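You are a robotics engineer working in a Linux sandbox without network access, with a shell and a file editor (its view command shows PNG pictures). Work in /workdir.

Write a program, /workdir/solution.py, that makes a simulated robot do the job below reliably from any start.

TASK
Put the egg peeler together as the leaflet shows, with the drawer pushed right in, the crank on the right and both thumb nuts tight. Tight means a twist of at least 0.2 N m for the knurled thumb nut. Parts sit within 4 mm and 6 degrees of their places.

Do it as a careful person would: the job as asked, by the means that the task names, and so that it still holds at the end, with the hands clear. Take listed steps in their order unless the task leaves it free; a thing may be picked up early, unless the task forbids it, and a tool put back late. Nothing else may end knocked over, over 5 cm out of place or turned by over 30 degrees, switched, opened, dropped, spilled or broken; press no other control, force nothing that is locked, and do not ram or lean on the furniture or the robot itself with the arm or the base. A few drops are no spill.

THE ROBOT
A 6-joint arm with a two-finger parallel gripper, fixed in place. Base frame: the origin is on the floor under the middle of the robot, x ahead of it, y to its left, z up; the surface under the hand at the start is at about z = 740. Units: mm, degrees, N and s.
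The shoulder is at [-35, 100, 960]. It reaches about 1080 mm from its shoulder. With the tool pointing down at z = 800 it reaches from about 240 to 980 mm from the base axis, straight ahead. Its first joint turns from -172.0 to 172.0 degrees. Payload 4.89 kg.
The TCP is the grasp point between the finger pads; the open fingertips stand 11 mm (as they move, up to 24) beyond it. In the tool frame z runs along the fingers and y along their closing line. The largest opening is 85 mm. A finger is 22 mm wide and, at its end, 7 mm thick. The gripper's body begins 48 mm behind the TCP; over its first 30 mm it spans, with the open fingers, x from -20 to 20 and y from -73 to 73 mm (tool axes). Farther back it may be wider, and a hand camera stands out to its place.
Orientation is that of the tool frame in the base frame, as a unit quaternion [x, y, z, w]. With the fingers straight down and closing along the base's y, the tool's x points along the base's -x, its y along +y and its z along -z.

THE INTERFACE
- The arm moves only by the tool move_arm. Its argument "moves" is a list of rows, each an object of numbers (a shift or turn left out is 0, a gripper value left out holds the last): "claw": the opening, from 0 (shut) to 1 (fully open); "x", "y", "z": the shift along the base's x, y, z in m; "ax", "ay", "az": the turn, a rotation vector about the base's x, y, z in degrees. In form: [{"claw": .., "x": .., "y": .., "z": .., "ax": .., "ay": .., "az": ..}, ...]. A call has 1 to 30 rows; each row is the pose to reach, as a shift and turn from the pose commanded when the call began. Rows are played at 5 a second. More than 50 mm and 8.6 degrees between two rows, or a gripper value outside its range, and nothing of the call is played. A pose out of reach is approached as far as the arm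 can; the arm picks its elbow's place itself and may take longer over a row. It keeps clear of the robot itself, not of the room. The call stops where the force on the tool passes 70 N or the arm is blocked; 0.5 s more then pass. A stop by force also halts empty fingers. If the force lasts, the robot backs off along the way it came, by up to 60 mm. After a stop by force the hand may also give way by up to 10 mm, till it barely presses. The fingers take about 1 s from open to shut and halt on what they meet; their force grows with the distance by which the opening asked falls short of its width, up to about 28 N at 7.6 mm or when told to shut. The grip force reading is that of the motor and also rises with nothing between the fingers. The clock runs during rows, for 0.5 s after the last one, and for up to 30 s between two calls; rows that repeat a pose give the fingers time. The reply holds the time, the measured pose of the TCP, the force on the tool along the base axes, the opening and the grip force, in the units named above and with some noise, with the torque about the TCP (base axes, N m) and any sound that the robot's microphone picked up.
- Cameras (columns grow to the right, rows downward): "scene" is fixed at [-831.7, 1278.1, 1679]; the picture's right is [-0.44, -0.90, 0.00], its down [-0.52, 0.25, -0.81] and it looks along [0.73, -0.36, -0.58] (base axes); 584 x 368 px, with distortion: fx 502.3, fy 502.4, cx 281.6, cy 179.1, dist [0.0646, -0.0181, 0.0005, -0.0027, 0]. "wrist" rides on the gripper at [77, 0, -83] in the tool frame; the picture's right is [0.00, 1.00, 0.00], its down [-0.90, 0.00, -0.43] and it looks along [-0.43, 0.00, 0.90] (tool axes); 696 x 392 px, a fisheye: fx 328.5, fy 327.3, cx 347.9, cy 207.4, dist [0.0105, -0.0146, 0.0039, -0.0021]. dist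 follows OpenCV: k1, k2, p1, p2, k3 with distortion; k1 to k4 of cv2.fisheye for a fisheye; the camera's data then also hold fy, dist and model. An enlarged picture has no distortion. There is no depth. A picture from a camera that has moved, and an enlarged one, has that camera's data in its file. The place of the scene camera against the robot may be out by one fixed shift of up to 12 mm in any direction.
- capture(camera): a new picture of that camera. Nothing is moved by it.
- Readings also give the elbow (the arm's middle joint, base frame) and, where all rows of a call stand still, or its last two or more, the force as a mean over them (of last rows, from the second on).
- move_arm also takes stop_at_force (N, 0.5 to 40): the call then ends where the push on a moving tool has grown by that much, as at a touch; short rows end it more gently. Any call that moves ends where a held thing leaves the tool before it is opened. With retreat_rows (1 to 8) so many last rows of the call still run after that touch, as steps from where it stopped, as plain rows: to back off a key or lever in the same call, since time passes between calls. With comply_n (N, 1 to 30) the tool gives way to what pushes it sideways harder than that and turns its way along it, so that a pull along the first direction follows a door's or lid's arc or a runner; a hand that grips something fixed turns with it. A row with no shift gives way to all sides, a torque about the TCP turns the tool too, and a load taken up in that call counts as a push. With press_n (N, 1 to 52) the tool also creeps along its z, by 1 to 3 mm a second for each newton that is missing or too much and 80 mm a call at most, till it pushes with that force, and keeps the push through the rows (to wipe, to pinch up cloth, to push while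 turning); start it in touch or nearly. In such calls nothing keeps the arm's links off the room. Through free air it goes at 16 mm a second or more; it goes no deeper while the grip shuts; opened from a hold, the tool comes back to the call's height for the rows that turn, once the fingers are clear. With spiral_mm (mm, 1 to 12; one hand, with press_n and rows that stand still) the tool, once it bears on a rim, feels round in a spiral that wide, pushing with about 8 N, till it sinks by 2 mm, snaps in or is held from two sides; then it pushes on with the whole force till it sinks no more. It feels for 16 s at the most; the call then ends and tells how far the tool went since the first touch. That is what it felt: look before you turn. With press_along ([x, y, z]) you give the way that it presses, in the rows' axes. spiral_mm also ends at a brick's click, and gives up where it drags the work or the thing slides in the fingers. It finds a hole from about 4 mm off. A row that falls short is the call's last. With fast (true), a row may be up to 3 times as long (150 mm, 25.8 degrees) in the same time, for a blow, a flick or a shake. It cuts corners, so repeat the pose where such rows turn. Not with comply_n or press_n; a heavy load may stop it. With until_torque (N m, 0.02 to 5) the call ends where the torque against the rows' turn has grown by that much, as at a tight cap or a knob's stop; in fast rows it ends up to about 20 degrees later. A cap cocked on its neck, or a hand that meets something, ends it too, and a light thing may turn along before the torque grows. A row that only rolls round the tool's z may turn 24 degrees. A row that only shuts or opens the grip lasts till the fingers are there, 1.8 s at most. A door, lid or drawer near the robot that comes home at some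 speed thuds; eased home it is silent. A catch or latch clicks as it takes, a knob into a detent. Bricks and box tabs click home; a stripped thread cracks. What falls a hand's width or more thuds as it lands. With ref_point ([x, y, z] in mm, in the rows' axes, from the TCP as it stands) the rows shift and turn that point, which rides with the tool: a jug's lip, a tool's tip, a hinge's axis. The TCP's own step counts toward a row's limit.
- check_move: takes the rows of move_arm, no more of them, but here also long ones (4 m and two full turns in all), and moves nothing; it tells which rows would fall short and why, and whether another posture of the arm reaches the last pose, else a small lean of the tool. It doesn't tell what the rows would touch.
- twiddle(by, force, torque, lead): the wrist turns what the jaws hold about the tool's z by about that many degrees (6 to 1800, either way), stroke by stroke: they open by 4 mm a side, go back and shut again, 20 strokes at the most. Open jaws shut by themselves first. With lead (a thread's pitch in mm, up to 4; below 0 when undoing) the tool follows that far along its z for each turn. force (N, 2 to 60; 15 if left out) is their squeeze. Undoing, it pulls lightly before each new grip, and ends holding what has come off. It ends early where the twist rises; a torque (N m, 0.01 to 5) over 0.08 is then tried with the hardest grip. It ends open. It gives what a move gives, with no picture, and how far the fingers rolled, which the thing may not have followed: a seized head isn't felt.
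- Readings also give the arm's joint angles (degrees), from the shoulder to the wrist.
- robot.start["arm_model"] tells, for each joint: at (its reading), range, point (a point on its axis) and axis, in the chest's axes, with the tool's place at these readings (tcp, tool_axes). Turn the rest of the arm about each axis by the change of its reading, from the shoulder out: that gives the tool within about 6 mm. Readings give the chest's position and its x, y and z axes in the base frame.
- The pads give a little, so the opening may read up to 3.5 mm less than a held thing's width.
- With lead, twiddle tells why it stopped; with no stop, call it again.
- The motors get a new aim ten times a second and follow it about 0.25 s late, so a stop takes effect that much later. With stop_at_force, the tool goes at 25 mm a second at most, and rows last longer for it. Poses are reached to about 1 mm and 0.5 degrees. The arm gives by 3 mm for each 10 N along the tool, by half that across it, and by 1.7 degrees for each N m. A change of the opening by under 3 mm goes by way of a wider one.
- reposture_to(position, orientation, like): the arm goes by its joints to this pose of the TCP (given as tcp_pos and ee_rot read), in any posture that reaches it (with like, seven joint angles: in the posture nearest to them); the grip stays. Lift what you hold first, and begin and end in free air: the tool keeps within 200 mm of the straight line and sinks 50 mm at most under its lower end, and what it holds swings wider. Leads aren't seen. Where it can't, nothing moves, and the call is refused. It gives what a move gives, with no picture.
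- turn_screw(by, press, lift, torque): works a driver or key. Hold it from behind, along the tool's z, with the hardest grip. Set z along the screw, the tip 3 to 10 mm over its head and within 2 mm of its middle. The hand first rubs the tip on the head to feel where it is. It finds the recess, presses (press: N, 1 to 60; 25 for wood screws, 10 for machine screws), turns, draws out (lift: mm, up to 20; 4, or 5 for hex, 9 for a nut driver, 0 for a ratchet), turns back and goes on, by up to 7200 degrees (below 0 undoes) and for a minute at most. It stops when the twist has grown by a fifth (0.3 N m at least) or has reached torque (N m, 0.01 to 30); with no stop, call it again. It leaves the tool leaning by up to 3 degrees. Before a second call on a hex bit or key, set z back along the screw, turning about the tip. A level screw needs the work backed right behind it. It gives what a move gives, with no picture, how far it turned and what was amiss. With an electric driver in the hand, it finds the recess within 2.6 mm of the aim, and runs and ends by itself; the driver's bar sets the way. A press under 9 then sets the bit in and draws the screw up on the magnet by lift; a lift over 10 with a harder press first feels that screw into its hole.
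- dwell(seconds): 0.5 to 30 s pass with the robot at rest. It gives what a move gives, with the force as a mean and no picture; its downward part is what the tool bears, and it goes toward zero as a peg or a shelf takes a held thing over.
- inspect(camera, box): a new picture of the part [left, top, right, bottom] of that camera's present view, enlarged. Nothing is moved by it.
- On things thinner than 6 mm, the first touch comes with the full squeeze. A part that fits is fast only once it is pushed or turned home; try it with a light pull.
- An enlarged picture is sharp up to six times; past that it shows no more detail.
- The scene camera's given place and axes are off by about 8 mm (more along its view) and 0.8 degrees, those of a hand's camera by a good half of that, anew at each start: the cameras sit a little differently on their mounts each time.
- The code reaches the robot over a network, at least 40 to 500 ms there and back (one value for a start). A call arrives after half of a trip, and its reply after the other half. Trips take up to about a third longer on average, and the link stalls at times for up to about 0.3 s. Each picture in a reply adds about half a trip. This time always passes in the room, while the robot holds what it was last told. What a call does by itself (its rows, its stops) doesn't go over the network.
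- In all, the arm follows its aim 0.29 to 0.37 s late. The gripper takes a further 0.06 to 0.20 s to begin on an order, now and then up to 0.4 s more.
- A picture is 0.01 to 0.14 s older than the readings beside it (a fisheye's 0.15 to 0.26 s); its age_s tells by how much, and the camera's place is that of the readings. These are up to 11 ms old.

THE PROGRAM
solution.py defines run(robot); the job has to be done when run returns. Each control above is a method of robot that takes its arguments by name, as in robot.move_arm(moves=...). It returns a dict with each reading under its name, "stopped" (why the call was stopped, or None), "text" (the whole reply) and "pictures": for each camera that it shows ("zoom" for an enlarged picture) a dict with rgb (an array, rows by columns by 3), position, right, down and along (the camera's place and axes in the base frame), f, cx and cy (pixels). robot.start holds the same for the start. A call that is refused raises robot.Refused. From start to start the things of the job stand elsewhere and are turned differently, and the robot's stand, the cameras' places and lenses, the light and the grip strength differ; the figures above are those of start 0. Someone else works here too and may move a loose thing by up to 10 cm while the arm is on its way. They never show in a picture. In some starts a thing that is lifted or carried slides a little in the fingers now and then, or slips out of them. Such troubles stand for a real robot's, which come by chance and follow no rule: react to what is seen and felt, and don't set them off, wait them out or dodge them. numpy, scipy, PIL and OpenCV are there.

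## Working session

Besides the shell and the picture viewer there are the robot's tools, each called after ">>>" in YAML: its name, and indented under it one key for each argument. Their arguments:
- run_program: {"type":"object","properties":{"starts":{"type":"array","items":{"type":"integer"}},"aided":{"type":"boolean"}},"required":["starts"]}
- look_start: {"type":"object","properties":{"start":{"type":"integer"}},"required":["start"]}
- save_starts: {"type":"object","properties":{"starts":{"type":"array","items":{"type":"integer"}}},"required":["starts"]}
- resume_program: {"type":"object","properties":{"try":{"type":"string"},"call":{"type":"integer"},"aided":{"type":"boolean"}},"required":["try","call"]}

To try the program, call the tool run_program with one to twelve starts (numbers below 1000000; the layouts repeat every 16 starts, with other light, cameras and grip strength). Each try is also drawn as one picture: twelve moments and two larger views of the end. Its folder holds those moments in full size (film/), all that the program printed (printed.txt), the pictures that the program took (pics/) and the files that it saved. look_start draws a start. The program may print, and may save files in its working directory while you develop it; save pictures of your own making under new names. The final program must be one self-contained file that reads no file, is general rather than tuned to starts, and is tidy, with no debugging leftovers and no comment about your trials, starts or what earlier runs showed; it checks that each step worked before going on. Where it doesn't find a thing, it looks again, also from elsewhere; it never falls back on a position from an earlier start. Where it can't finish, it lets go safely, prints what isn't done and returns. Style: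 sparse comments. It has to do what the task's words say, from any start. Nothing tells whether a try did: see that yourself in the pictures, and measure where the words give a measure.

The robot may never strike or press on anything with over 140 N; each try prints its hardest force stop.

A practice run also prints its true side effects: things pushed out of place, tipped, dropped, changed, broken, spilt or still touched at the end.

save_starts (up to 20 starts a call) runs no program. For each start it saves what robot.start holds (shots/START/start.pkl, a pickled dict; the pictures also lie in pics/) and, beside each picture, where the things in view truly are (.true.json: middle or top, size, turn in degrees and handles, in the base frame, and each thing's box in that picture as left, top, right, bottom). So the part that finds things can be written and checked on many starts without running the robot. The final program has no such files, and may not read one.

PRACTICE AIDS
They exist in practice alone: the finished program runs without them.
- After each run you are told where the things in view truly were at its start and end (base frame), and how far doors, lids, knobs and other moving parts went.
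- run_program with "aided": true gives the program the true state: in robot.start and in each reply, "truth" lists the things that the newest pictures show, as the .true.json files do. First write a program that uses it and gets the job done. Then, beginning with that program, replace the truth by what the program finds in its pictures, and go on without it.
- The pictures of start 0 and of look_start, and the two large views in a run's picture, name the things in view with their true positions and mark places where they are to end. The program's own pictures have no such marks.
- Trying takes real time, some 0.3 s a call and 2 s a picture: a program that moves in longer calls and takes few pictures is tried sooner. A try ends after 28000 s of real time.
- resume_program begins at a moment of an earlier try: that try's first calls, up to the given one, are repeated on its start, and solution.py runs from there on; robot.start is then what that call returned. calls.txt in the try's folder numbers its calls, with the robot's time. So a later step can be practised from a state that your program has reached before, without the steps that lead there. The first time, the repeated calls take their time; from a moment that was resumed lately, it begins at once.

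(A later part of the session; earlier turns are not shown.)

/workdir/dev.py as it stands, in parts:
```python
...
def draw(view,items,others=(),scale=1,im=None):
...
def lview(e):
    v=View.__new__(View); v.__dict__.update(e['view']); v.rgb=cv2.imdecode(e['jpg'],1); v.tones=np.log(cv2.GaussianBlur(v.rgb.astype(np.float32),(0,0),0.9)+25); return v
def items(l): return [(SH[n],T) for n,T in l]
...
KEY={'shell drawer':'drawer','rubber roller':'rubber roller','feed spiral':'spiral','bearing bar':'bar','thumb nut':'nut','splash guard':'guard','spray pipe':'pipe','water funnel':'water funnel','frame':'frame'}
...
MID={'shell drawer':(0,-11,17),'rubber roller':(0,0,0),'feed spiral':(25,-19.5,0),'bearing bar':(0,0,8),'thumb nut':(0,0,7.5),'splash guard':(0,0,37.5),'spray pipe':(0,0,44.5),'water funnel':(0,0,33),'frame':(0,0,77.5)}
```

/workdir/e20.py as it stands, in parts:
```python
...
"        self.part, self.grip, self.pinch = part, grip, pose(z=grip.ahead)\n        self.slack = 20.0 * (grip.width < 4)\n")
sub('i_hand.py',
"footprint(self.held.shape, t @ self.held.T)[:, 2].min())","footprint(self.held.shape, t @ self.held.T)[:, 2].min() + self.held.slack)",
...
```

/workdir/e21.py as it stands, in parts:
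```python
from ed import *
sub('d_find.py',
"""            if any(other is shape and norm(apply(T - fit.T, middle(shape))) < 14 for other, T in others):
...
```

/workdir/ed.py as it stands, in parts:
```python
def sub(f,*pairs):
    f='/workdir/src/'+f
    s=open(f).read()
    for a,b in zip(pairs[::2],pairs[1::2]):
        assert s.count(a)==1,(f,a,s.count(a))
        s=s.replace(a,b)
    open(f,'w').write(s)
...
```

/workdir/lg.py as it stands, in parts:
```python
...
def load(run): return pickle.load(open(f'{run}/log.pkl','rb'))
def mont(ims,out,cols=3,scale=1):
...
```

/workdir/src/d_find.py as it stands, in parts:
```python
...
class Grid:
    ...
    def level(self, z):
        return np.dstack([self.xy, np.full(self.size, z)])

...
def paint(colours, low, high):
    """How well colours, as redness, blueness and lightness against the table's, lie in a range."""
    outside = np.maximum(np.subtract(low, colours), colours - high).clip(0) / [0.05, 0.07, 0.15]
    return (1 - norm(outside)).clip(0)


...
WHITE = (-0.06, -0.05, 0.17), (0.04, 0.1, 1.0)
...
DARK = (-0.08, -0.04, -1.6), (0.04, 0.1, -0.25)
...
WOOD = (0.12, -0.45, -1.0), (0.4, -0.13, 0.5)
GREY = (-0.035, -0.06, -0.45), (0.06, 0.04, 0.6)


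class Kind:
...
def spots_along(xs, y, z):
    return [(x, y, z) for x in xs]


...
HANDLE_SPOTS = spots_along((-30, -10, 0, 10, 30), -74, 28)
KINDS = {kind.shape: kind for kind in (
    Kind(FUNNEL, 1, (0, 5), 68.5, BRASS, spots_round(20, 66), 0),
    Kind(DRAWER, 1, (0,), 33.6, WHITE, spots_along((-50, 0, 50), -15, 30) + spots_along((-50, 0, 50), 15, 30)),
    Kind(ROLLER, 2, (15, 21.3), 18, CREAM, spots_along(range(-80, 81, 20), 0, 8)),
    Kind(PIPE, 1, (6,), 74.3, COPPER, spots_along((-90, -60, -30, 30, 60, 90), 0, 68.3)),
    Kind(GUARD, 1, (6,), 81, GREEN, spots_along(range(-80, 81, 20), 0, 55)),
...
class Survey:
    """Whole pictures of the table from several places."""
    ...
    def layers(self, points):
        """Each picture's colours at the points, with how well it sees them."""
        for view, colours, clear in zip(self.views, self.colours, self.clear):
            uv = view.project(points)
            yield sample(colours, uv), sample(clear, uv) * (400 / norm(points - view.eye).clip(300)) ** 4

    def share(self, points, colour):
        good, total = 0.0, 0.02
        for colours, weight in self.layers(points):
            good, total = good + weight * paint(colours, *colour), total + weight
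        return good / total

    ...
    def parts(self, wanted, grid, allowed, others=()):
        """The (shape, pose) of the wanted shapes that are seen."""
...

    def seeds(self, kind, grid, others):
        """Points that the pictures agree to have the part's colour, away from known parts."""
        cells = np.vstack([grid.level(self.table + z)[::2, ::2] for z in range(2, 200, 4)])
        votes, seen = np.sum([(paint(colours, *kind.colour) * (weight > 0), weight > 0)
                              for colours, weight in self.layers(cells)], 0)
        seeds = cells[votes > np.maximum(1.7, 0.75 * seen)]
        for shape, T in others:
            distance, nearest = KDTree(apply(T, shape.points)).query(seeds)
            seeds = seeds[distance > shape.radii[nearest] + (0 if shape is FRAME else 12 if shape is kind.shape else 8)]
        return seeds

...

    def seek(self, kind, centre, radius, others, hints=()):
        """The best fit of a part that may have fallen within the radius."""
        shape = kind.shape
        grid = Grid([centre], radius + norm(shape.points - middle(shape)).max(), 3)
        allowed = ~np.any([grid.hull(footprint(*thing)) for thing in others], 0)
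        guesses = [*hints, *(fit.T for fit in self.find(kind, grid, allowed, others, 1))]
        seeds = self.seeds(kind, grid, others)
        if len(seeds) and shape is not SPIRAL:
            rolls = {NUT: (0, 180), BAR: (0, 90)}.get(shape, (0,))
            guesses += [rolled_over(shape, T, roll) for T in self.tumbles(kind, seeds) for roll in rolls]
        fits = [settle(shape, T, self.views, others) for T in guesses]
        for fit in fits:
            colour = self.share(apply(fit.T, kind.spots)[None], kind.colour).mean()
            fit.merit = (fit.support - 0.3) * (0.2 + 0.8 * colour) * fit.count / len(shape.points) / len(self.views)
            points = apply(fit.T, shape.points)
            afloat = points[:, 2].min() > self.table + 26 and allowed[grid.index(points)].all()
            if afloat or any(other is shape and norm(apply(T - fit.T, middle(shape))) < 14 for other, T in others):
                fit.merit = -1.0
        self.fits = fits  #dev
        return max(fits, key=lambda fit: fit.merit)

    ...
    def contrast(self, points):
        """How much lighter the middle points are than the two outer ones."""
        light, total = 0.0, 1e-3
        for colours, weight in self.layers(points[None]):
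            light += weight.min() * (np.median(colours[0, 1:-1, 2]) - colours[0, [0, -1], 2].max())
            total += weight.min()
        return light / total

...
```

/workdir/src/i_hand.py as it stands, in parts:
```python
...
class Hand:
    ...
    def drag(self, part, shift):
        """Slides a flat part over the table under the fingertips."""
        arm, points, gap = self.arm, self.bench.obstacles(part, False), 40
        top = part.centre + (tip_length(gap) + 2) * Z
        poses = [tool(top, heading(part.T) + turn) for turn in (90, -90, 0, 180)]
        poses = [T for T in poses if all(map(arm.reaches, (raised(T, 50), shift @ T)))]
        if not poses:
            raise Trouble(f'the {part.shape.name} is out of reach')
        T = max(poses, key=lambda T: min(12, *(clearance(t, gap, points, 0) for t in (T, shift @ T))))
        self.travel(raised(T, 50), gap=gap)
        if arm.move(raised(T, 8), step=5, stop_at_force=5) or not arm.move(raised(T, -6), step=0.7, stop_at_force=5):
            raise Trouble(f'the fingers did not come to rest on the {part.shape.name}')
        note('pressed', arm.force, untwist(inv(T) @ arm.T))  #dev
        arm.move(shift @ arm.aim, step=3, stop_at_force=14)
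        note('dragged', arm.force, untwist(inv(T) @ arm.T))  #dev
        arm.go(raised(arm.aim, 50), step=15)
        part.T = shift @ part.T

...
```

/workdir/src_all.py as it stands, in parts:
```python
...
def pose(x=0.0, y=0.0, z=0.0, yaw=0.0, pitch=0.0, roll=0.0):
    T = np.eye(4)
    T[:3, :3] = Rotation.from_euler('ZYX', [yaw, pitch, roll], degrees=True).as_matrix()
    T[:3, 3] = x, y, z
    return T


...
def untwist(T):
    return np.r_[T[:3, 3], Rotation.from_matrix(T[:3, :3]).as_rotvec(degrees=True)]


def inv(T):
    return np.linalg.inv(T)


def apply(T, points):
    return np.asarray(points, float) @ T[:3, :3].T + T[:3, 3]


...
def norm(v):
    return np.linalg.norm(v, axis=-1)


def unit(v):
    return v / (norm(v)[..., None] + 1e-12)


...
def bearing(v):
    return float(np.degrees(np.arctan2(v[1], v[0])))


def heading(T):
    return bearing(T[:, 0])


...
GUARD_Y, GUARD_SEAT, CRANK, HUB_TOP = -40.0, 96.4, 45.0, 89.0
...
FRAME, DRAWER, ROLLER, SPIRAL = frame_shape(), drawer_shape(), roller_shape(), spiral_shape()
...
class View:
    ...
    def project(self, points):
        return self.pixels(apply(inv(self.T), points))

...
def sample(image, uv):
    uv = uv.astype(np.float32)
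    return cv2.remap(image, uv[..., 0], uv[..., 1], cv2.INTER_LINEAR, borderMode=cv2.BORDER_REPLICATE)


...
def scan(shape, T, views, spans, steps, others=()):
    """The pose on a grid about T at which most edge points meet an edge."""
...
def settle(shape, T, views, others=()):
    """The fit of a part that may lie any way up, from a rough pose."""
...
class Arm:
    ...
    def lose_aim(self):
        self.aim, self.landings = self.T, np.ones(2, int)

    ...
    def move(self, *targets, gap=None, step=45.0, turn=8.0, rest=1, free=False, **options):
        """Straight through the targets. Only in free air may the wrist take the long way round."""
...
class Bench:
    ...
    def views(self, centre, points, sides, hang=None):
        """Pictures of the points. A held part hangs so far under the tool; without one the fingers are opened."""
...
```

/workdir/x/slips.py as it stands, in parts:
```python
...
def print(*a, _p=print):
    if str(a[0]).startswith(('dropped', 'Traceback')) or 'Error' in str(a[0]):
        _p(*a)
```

View /workdir/v/a.png

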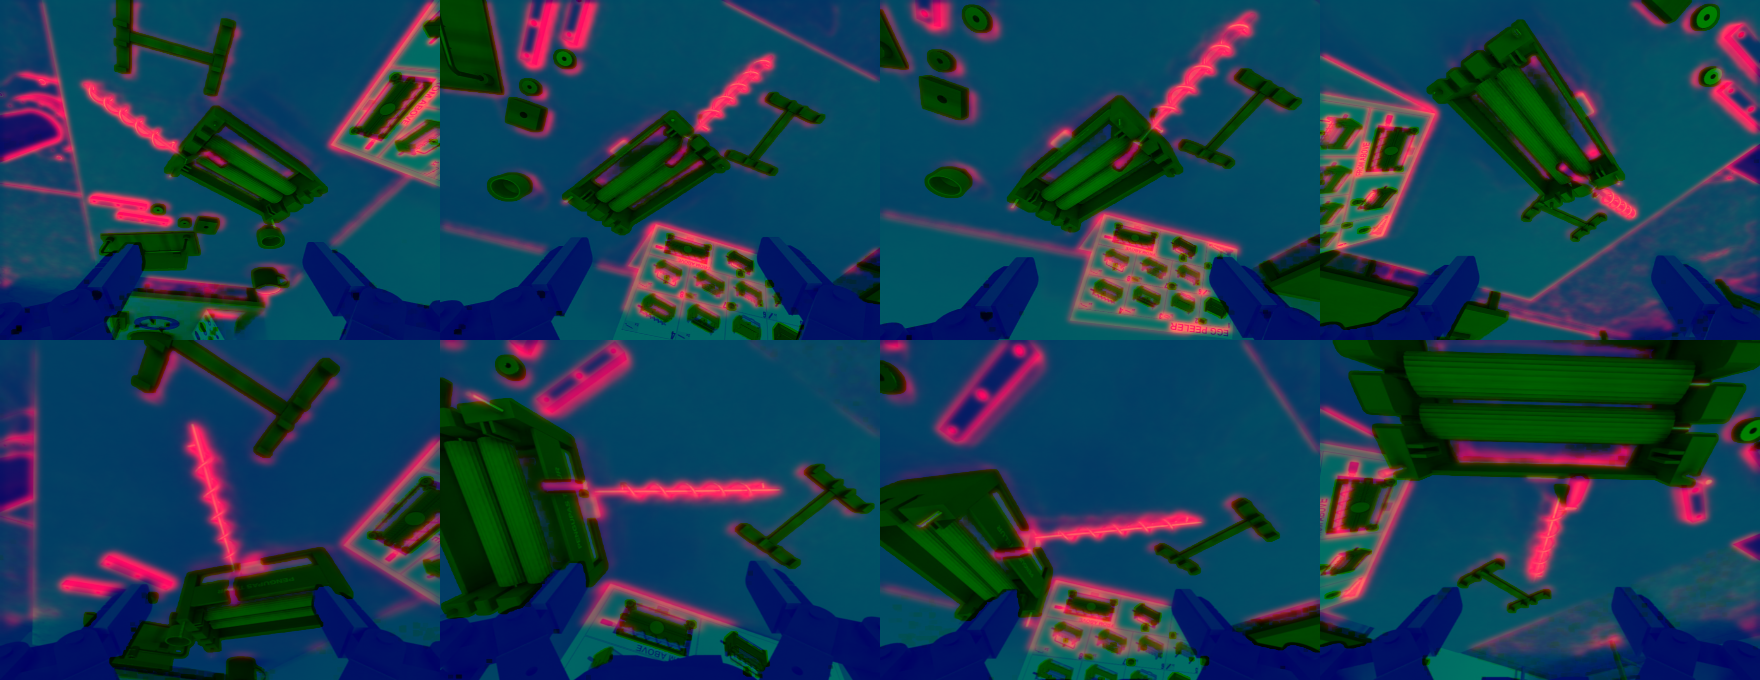

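```bash
cd /workdir; cat > e22.py <<'EOF'
from ed import *
sub('d_find.py',
"GREY = (-0.035, -0.06, -0.45), (0.06, 0.04, 0.6)\n","GREY = (-0.035, -0.06, -0.45), (0.06, 0.04, 0.6)\nSTEEL = (-0.06, -0.08, -2.0), (0.08, 0.08, 2.0)\n",
'''    def seeds(self, kind, grid, others):
        """Points that the pictures agree to have the part's colour, away from known parts."""
        cells = np.vstack([grid.level(self.table + z)[::2, ::2] for z in range(2, 200, 4)])
        votes, seen = np.sum([(paint(colours, *kind.colour) * (weight > 0), weight > 0)
                              for colours, weight in self.layers(cells)], 0)
        seeds = cells[votes > np.maximum(1.7, 0.75 * seen)]
''','''    def steel(self, centre):
        """For each picture, how densely colourless edges lie."""
        for view, colours in zip(self.views, self.colours):
            edges = np.square(np.gradient(colours[..., 2])).sum(0)
            edges *= ndimage.minimum_filter(paint(colours, *STEEL), 7) / (edges + 0.03 ** 2)
            yield 1.5 * cv2.GaussianBlur(edges, (0, 0), 4 * view.focal[0] / norm(view.eye - centre))

    def agreement(self, maps, points):
        """The mean of the pictures' maps at the points, over those that see them."""
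        votes, seen = 0.0, 0.0
        for view, values, clear in zip(self.views, maps, self.clear):
            uv = view.project(points)
            weight = sample(clear, uv) > 0
            votes, seen = votes + weight * sample(values.astype(np.float32), uv), seen + weight
        return votes / np.maximum(seen, 2.3)

    def seeds(self, kind, maps, grid, others):
        """Points at which the maps agree, away from known parts."""
        cells = np.vstack([grid.level(self.table + z)[::2, ::2] for z in range(2, 200, 4)])
        seeds = cells[self.agreement(maps, cells) > 0.75]
''',
'''    def seek(self, kind, centre, radius, others, hints=()):
''','''    def leanings(self, maps, seeds, others, number=3):
        """Poses of the spiral along straight rows of seeds, each turned and shifted till its handle lies on dark."""
        random, found = np.random.default_rng(0), []
        settings = np.array([flip @ pose(x, roll=roll) for flip in (pose(), pose(yaw=180))
                             for x in range(-60, 61, 3) for roll in range(0, 360, 10)])
        handles = np.array([apply(T, spots_along(range(135, 168, 8), -CRANK, 0)) for T in settings])
        while len(seeds) > 5 and len(found) < number:
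            a, b = random.choice(seeds, (2, 3000))
            lines = (a + b)[:, None] / 2 + unit(b - a)[:, None] * np.linspace(-100, 100, 21)[:, None]
            line = lines[(self.agreement(maps, lines).mean(1) * (norm(b - a) > 40)).argmax()]
            way = unit(line[-1] - line[0])
            T = pose(*line.mean(0), bearing(way), -np.degrees(np.arcsin(way[2])))
            T = T @ settings[self.share(apply(T, handles), DARK).mean(1).argmax()]
            found.append(scan(SPIRAL, T, self.views, (18, 3, 3, 0, 1.5, 1.5), (1.5, 1.5, 1.5, 1, 0.75, 0.75), others))
            seeds = seeds[norm(np.cross(seeds - line[0], way)) > 15]
        return found

    def seek(self, kind, centre, radius, others, hints=()):
''',
'''        seeds = self.seeds(kind, grid, others)
        if len(seeds) and shape is not SPIRAL:
''','''        maps = [*self.steel(centre)] if shape is SPIRAL else [paint(colours, *kind.colour) for colours in self.colours]
        seeds = self.seeds(kind, maps, grid, others)
        if shape is SPIRAL:
            guesses += self.leanings(maps, seeds, others)
        elif len(seeds):
''',
"""        fits = [settle(shape, T, self.views, others) for T in guesses]
""","""        fits = [settle(shape, T, self.views, others) for T in guesses]
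        if shape is DRAWER:
            fits += [settle(shape, fit.T @ pose(yaw=180), self.views, others) for fit in fits if fit.support > 0.5]
""")
sub('i_hand.py',"""        arm.move(shift @ arm.aim, step=3, stop_at_force=14)
""","""        arm.move(shift @ arm.aim, step=3, press_n=6)
        arm.lose_aim()
""")
EOF
python e22.py; cat > t32.py <<'EOF'
from dev import *
ims=[]
def case(run,k,shape,radius):
    L=load(f'runs/{run}'); views=[lview(L[k+i]) for i in range(4)]
    t=[t for t in L[k]['truth'].values() if KEY[shape.name] in t['name']][0]
    fr=[e for e in L[:k] if e['name']=='frame']
    others=[(FRAME,fr[-1]['draw'][0][1]),*items(fr[-1]['others'])[:-1]] if fr else []
    if not others:
        f=[t for t in L[k]['truth'].values() if 'frame' in t['name']][0]; others=[(FRAME,pose(*f['centre'][:2],739.5,f['yaw']))]
    c=np.r_[np.array(t['centre'][:2])+30,755]; t0=time.time()
    sv=Survey(views,739.5,c); fit=sv.seek(KINDS[shape],c,radius,others)
    print(run,k,[(round(f.merit,2),round(f.support,2)) for f in sorted(sv.fits,key=lambda f:-f.merit)[:6]],apply(fit.T,MID[shape.name]),t['centre'],heading(fit.T),t['yaw'],f'{time.time()-t0:.0f}s')
    ims.extend(cv2.resize(draw(v,[(shape,fit.T)],others),(440,440)) for v in views[:2])
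if __name__=='__main__':
    case('032_start33',21,SPIRAL,140); case('032_start33',37,SPIRAL,140); case('032_start54',16,SPIRAL,140); case('032_start36',1,DRAWER,80)
    mont(ims,'v/a.png',4,1)
EOF
python t32.py
```

```text
032_start33 21 [(np.float64(0.22), 0.45), (np.float64(0.2), 0.44), (np.float64(-0.01), 0.24), (np.float64(-0.04), 0.14), (np.float64(-0.04), 0.25)] [229.95 660.13 806.13] [230.0, 662.0, 806.0] 25.13916365091811 26.0 6s
032_start33 37 [(np.float64(0.46), 0.61), (np.float64(0.13), 0.53), (np.float64(0.0), 0.3), (np.float64(-0.03), 0.22), (np.float64(-0.05), 0.14)] [230.85 661.71 807.26] [230.0, 662.0, 806.0] 26.024334265984375 26.0 6s
032_start54 16 [(np.float64(0.24), 0.47), (np.float64(0.0), 0.3), (np.float64(-0.04), 0.26), (np.float64(-0.15), 0.13), (np.float64(-0.18), 0.11)] [137.01 714.52 797.03] [136.0, 714.0, 796.0] -6.245168466115331 -6.0 5s
032_start36 1 [(np.float64(0.34), 0.69), (np.float64(0.31), 0.65), (np.float64(0.18), 0.49), (np.float64(0.12), 0.44), (np.float64(0.12), 0.8), (np.float64(0.09), 0.62)] [488.71 395.03 767.09] [470.0, 384.0, 769.0] 121.54527847165555 -58.0 17s
```

View /workdir/v/a.png

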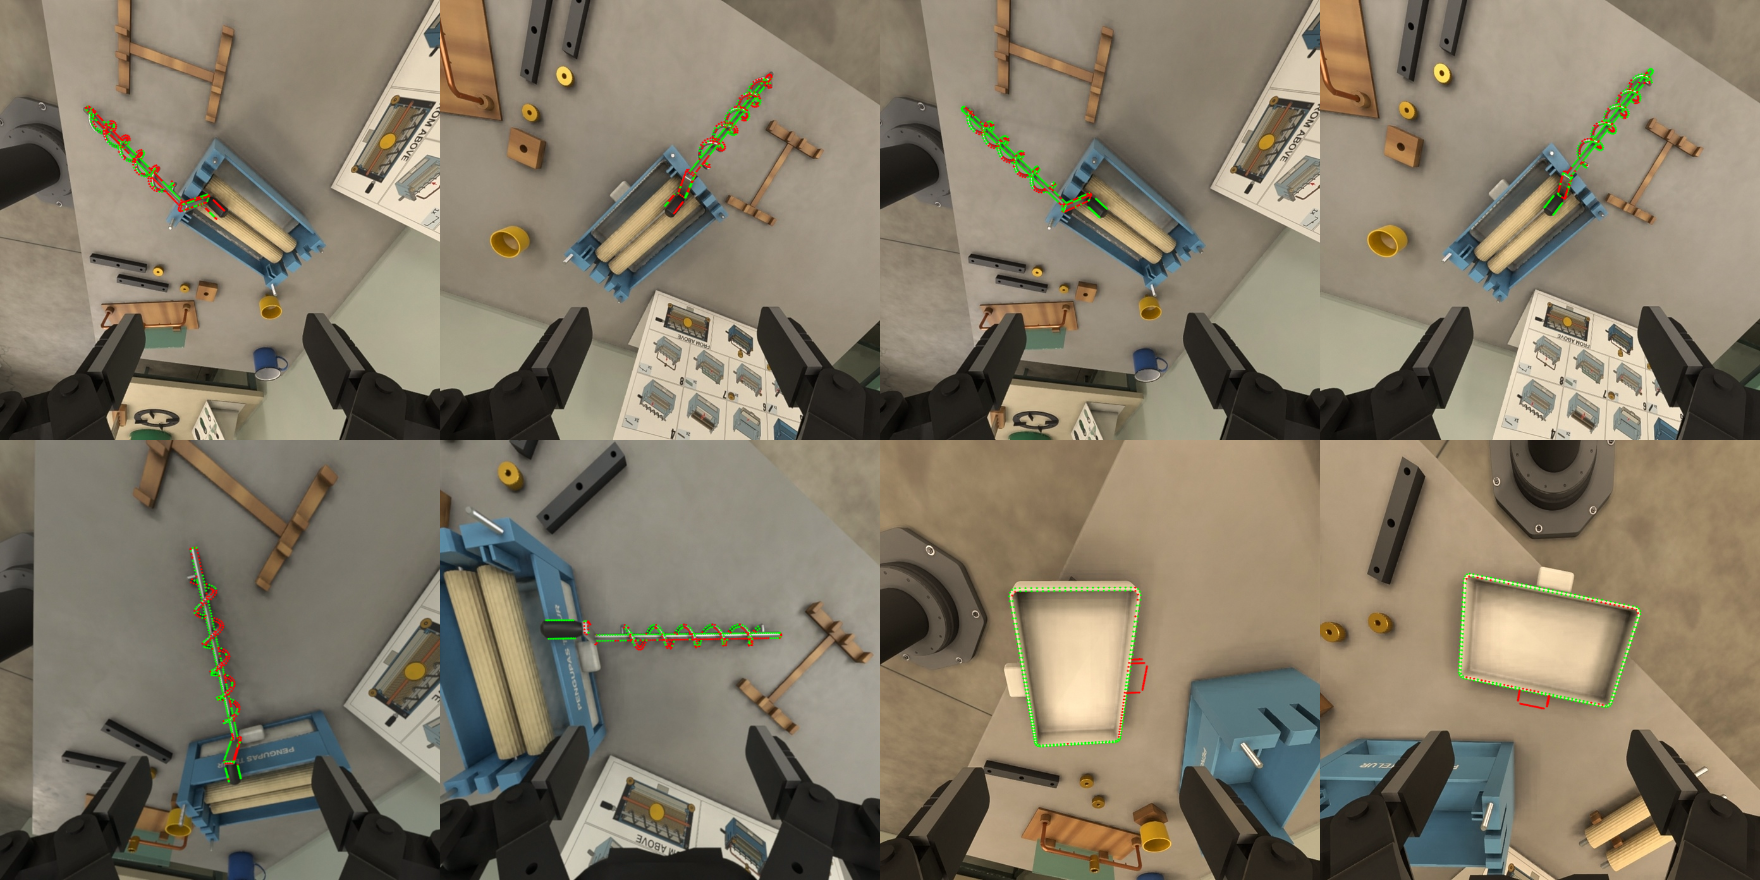

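```bash
cd /workdir; grep -n "def drawer_shape" -A16 src/b_shapes.py; grep -n "def contrast" -A10 src/d_find.py; cat > t33.py <<'EOF'
from dev import *
L=load('runs/032_start36'); ims=[]
for k in (1,30):
    views=[lview(L[k+i]) for i in range(4)]; T=L[k]['draw'][0][1]; sv=Survey(views,739.5,T[:3,3])
    for TT in (T,T@pose(yaw=180)):
        f=settle(DRAWER,TT,views); print(f.support,f.count,untwist(inv(TT)@f.T),sv.contrast(apply(f.T,HANDLE_SPOTS)),sv.share(apply(f.T,HANDLE_SPOTS)[None],WHITE).mean())
    ims+=[cv2.resize(draw(v,[(DRAWER,f.T)]),(600,600)) for v in views[:3]]
mont(ims[:3],'v/a.png',3,1)
EOF
python t33.py
```

```text
132:def drawer_shape():
133-    s, rim = Shape('shell drawer', step=5.0), 33.6
134-    for inset in (0.0, 2.5):
135-        for a, b in itertools.product((-1, 1), repeat=2):
136-            start = bearing((a, b)) - 45
137-            s.ring(np.array([92 * a, 53 * b, rim]), 8 - inset, span=(start, start + 90), step=3)
138-        for a in (-1, 1):
139-            s.line((-92, a * (61 - inset), rim), (92, a * (61 - inset), rim))
140-            s.line((a * (100 - inset), -53, rim), (a * (100 - inset), 53, rim))
141-    for a in (-1, 1):
142-        s.solid((-96, 96), (a * 58.5, a * 61), (0, rim))
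143-        s.solid((a * 97.5, a * 100), (-57, 57), (0, rim))
144-    for z in (16, 26):
145-        for a, b in (((-18, -62), (-18, -80)), ((18, -62), (18, -80)), ((-17, -81), (17, -81))):
146-            s.line((*a, z), (*b, z), 2, 1.5)
147-    s.solid((-19.6, 19.6), (-82.6, -60), (14.4, 27.6))
148-    s.solid((-97, 97), (-58, 58), (0, 2.5))
330:    def contrast(self, points):
331-        """How much lighter the middle points are than the two outer ones."""
332-        light, total = 0.0, 1e-3
333-        for colours, weight in self.layers(points[None]):
334-            light += weight.min() * (np.median(colours[0, 1:-1, 2]) - colours[0, [0, -1], 2].max())
335-            total += weight.min()
336-        return light / total
337-
338-    def frame(self, grid):
339-        """The rough place of the largest blue thing, if it has the frame's size; front and back are not told apart."""
340-        blue = np.min([self.share(grid.level(self.table + z), BLUE) for z in (5, 50, 95)], 0) > 0.45
0.6906639933586121 1232 [-0.   -0.    0.01 -0.   -0.01  0.  ] -0.020059334517256566 0.06909300216756323
0.8291491866111755 1277 [-0.    0.15 -0.12  0.12  0.07  0.01] 0.4669371413081553 0.6219653728756553
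0.693926990032196 1225 [-0.14 -0.1   0.   -0.08 -0.64  0.13] -0.015664924873099745 0.09484743533397395
0.8327168226242065 1303 [ 0.11  0.18 -0.07  0.17  0.59  0.12] 0.6483749045118078 0.5975001940565384
```

View /workdir/v/a.png

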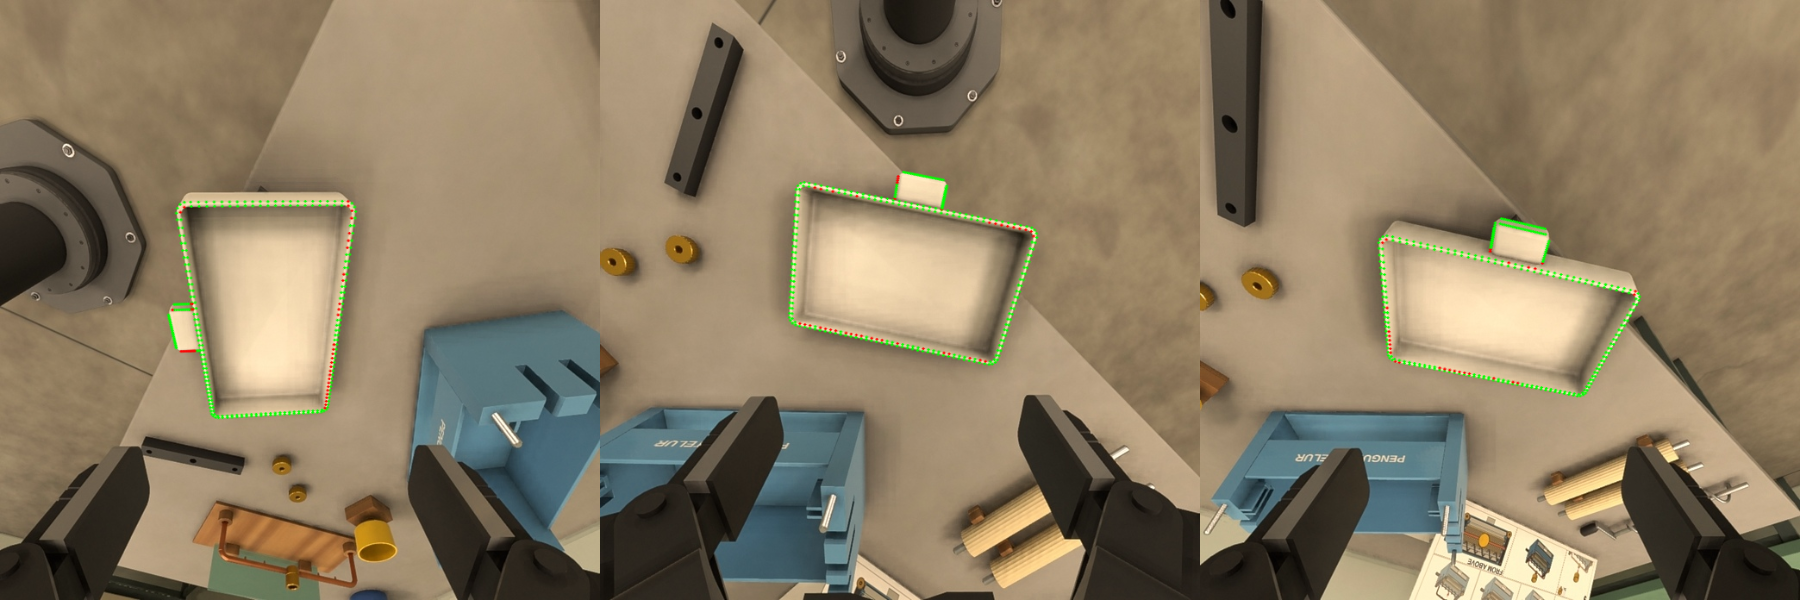

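```bash
cd /workdir && ls && wc -l src/*.py && cat mk.sh && cat t32.py
```

```text
__pycache__
cal.pkl
dev.py
dim2.py
dim3.py
dimfit.py
e1.py
e10.py
e11.py
e12.py
e13.py
e14.py
e15.py
e16.py
e17.py
e18.py
e19.py
e2.py
e20.py
e21.py
e22.py
e3.py
e4.py
e5.py
e6.py
e7.py
e8.py
e9.py
e_.py
ed.py
frame6.npy
geo.py
he6.npy
lay.py
lg.py
lint.py
log.txt
m.py
mfit.py
mk.sh
mkr.sh
mks.sh
mount6.npy
pics
pm.py
runs
s_.py
shots
sol_026.py
sol_030.py
solution.py
src
src_015
src_030
src_all.py
start0
t1.py
t10.py
t11.py
t12.py
t13.py
t14.py
t15.py
t16.py
t17.py
t18.py
t19.py
t2.py
t20.py
t21.py
t22.py
t23.py
t24.py
t25.py
t26.py
t27.py
t28.py
t29.py
t3.py
t30.py
t31.py
t32.py
t33.py
t4.py
t5.py
t6.py
t7.py
t8.py
t9.py
tc.py
tc2.py
tc3.py
tc4.py
v
x
xlib.py
   104 src/a_base.py
   270 src/b_shapes.py
   185 src/c_vision.py
   379 src/d_find.py
   216 src/e_arm.py
   287 src/f_bench.py
   166 src/g_grips.py
   112 src/h_plan.py
   239 src/i_hand.py
   363 src/j_job.py
  2321 total
cd /workdir; cat src/[a-z]_*.py x/devlog.py > solution.py; python -m py_compile solution.py
from dev import *
ims=[]
def case(run,k,shape,radius):
    L=load(f'runs/{run}'); views=[lview(L[k+i]) for i in range(4)]
    t=[t for t in L[k]['truth'].values() if KEY[shape.name] in t['name']][0]
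    fr=[e for e in L[:k] if e['name']=='frame']
    others=[(FRAME,fr[-1]['draw'][0][1]),*items(fr[-1]['others'])[:-1]] if fr else []
    if not others:
        f=[t for t in L[k]['truth'].values() if 'frame' in t['name']][0]; others=[(FRAME,pose(*f['centre'][:2],739.5,f['yaw']))]
    c=np.r_[np.array(t['centre'][:2])+30,755]; t0=time.time()
    sv=Survey(views,739.5,c); fit=sv.seek(KINDS[shape],c,radius,others)
    print(run,k,[(round(f.merit,2),round(f.support,2)) for f in sorted(sv.fits,key=lambda f:-f.merit)[:6]],apply(fit.T,MID[shape.name]),t['centre'],heading(fit.T),t['yaw'],f'{time.time()-t0:.0f}s')
    ims.extend(cv2.resize(draw(v,[(shape,fit.T)],others),(440,440)) for v in views[:2])
if __name__=='__main__':
    case('032_start33',21,SPIRAL,140); case('032_start33',37,SPIRAL,140); case('032_start54',16,SPIRAL,140); case('032_start36',1,DRAWER,80)
    mont(ims,'v/a.png',4,1)
```

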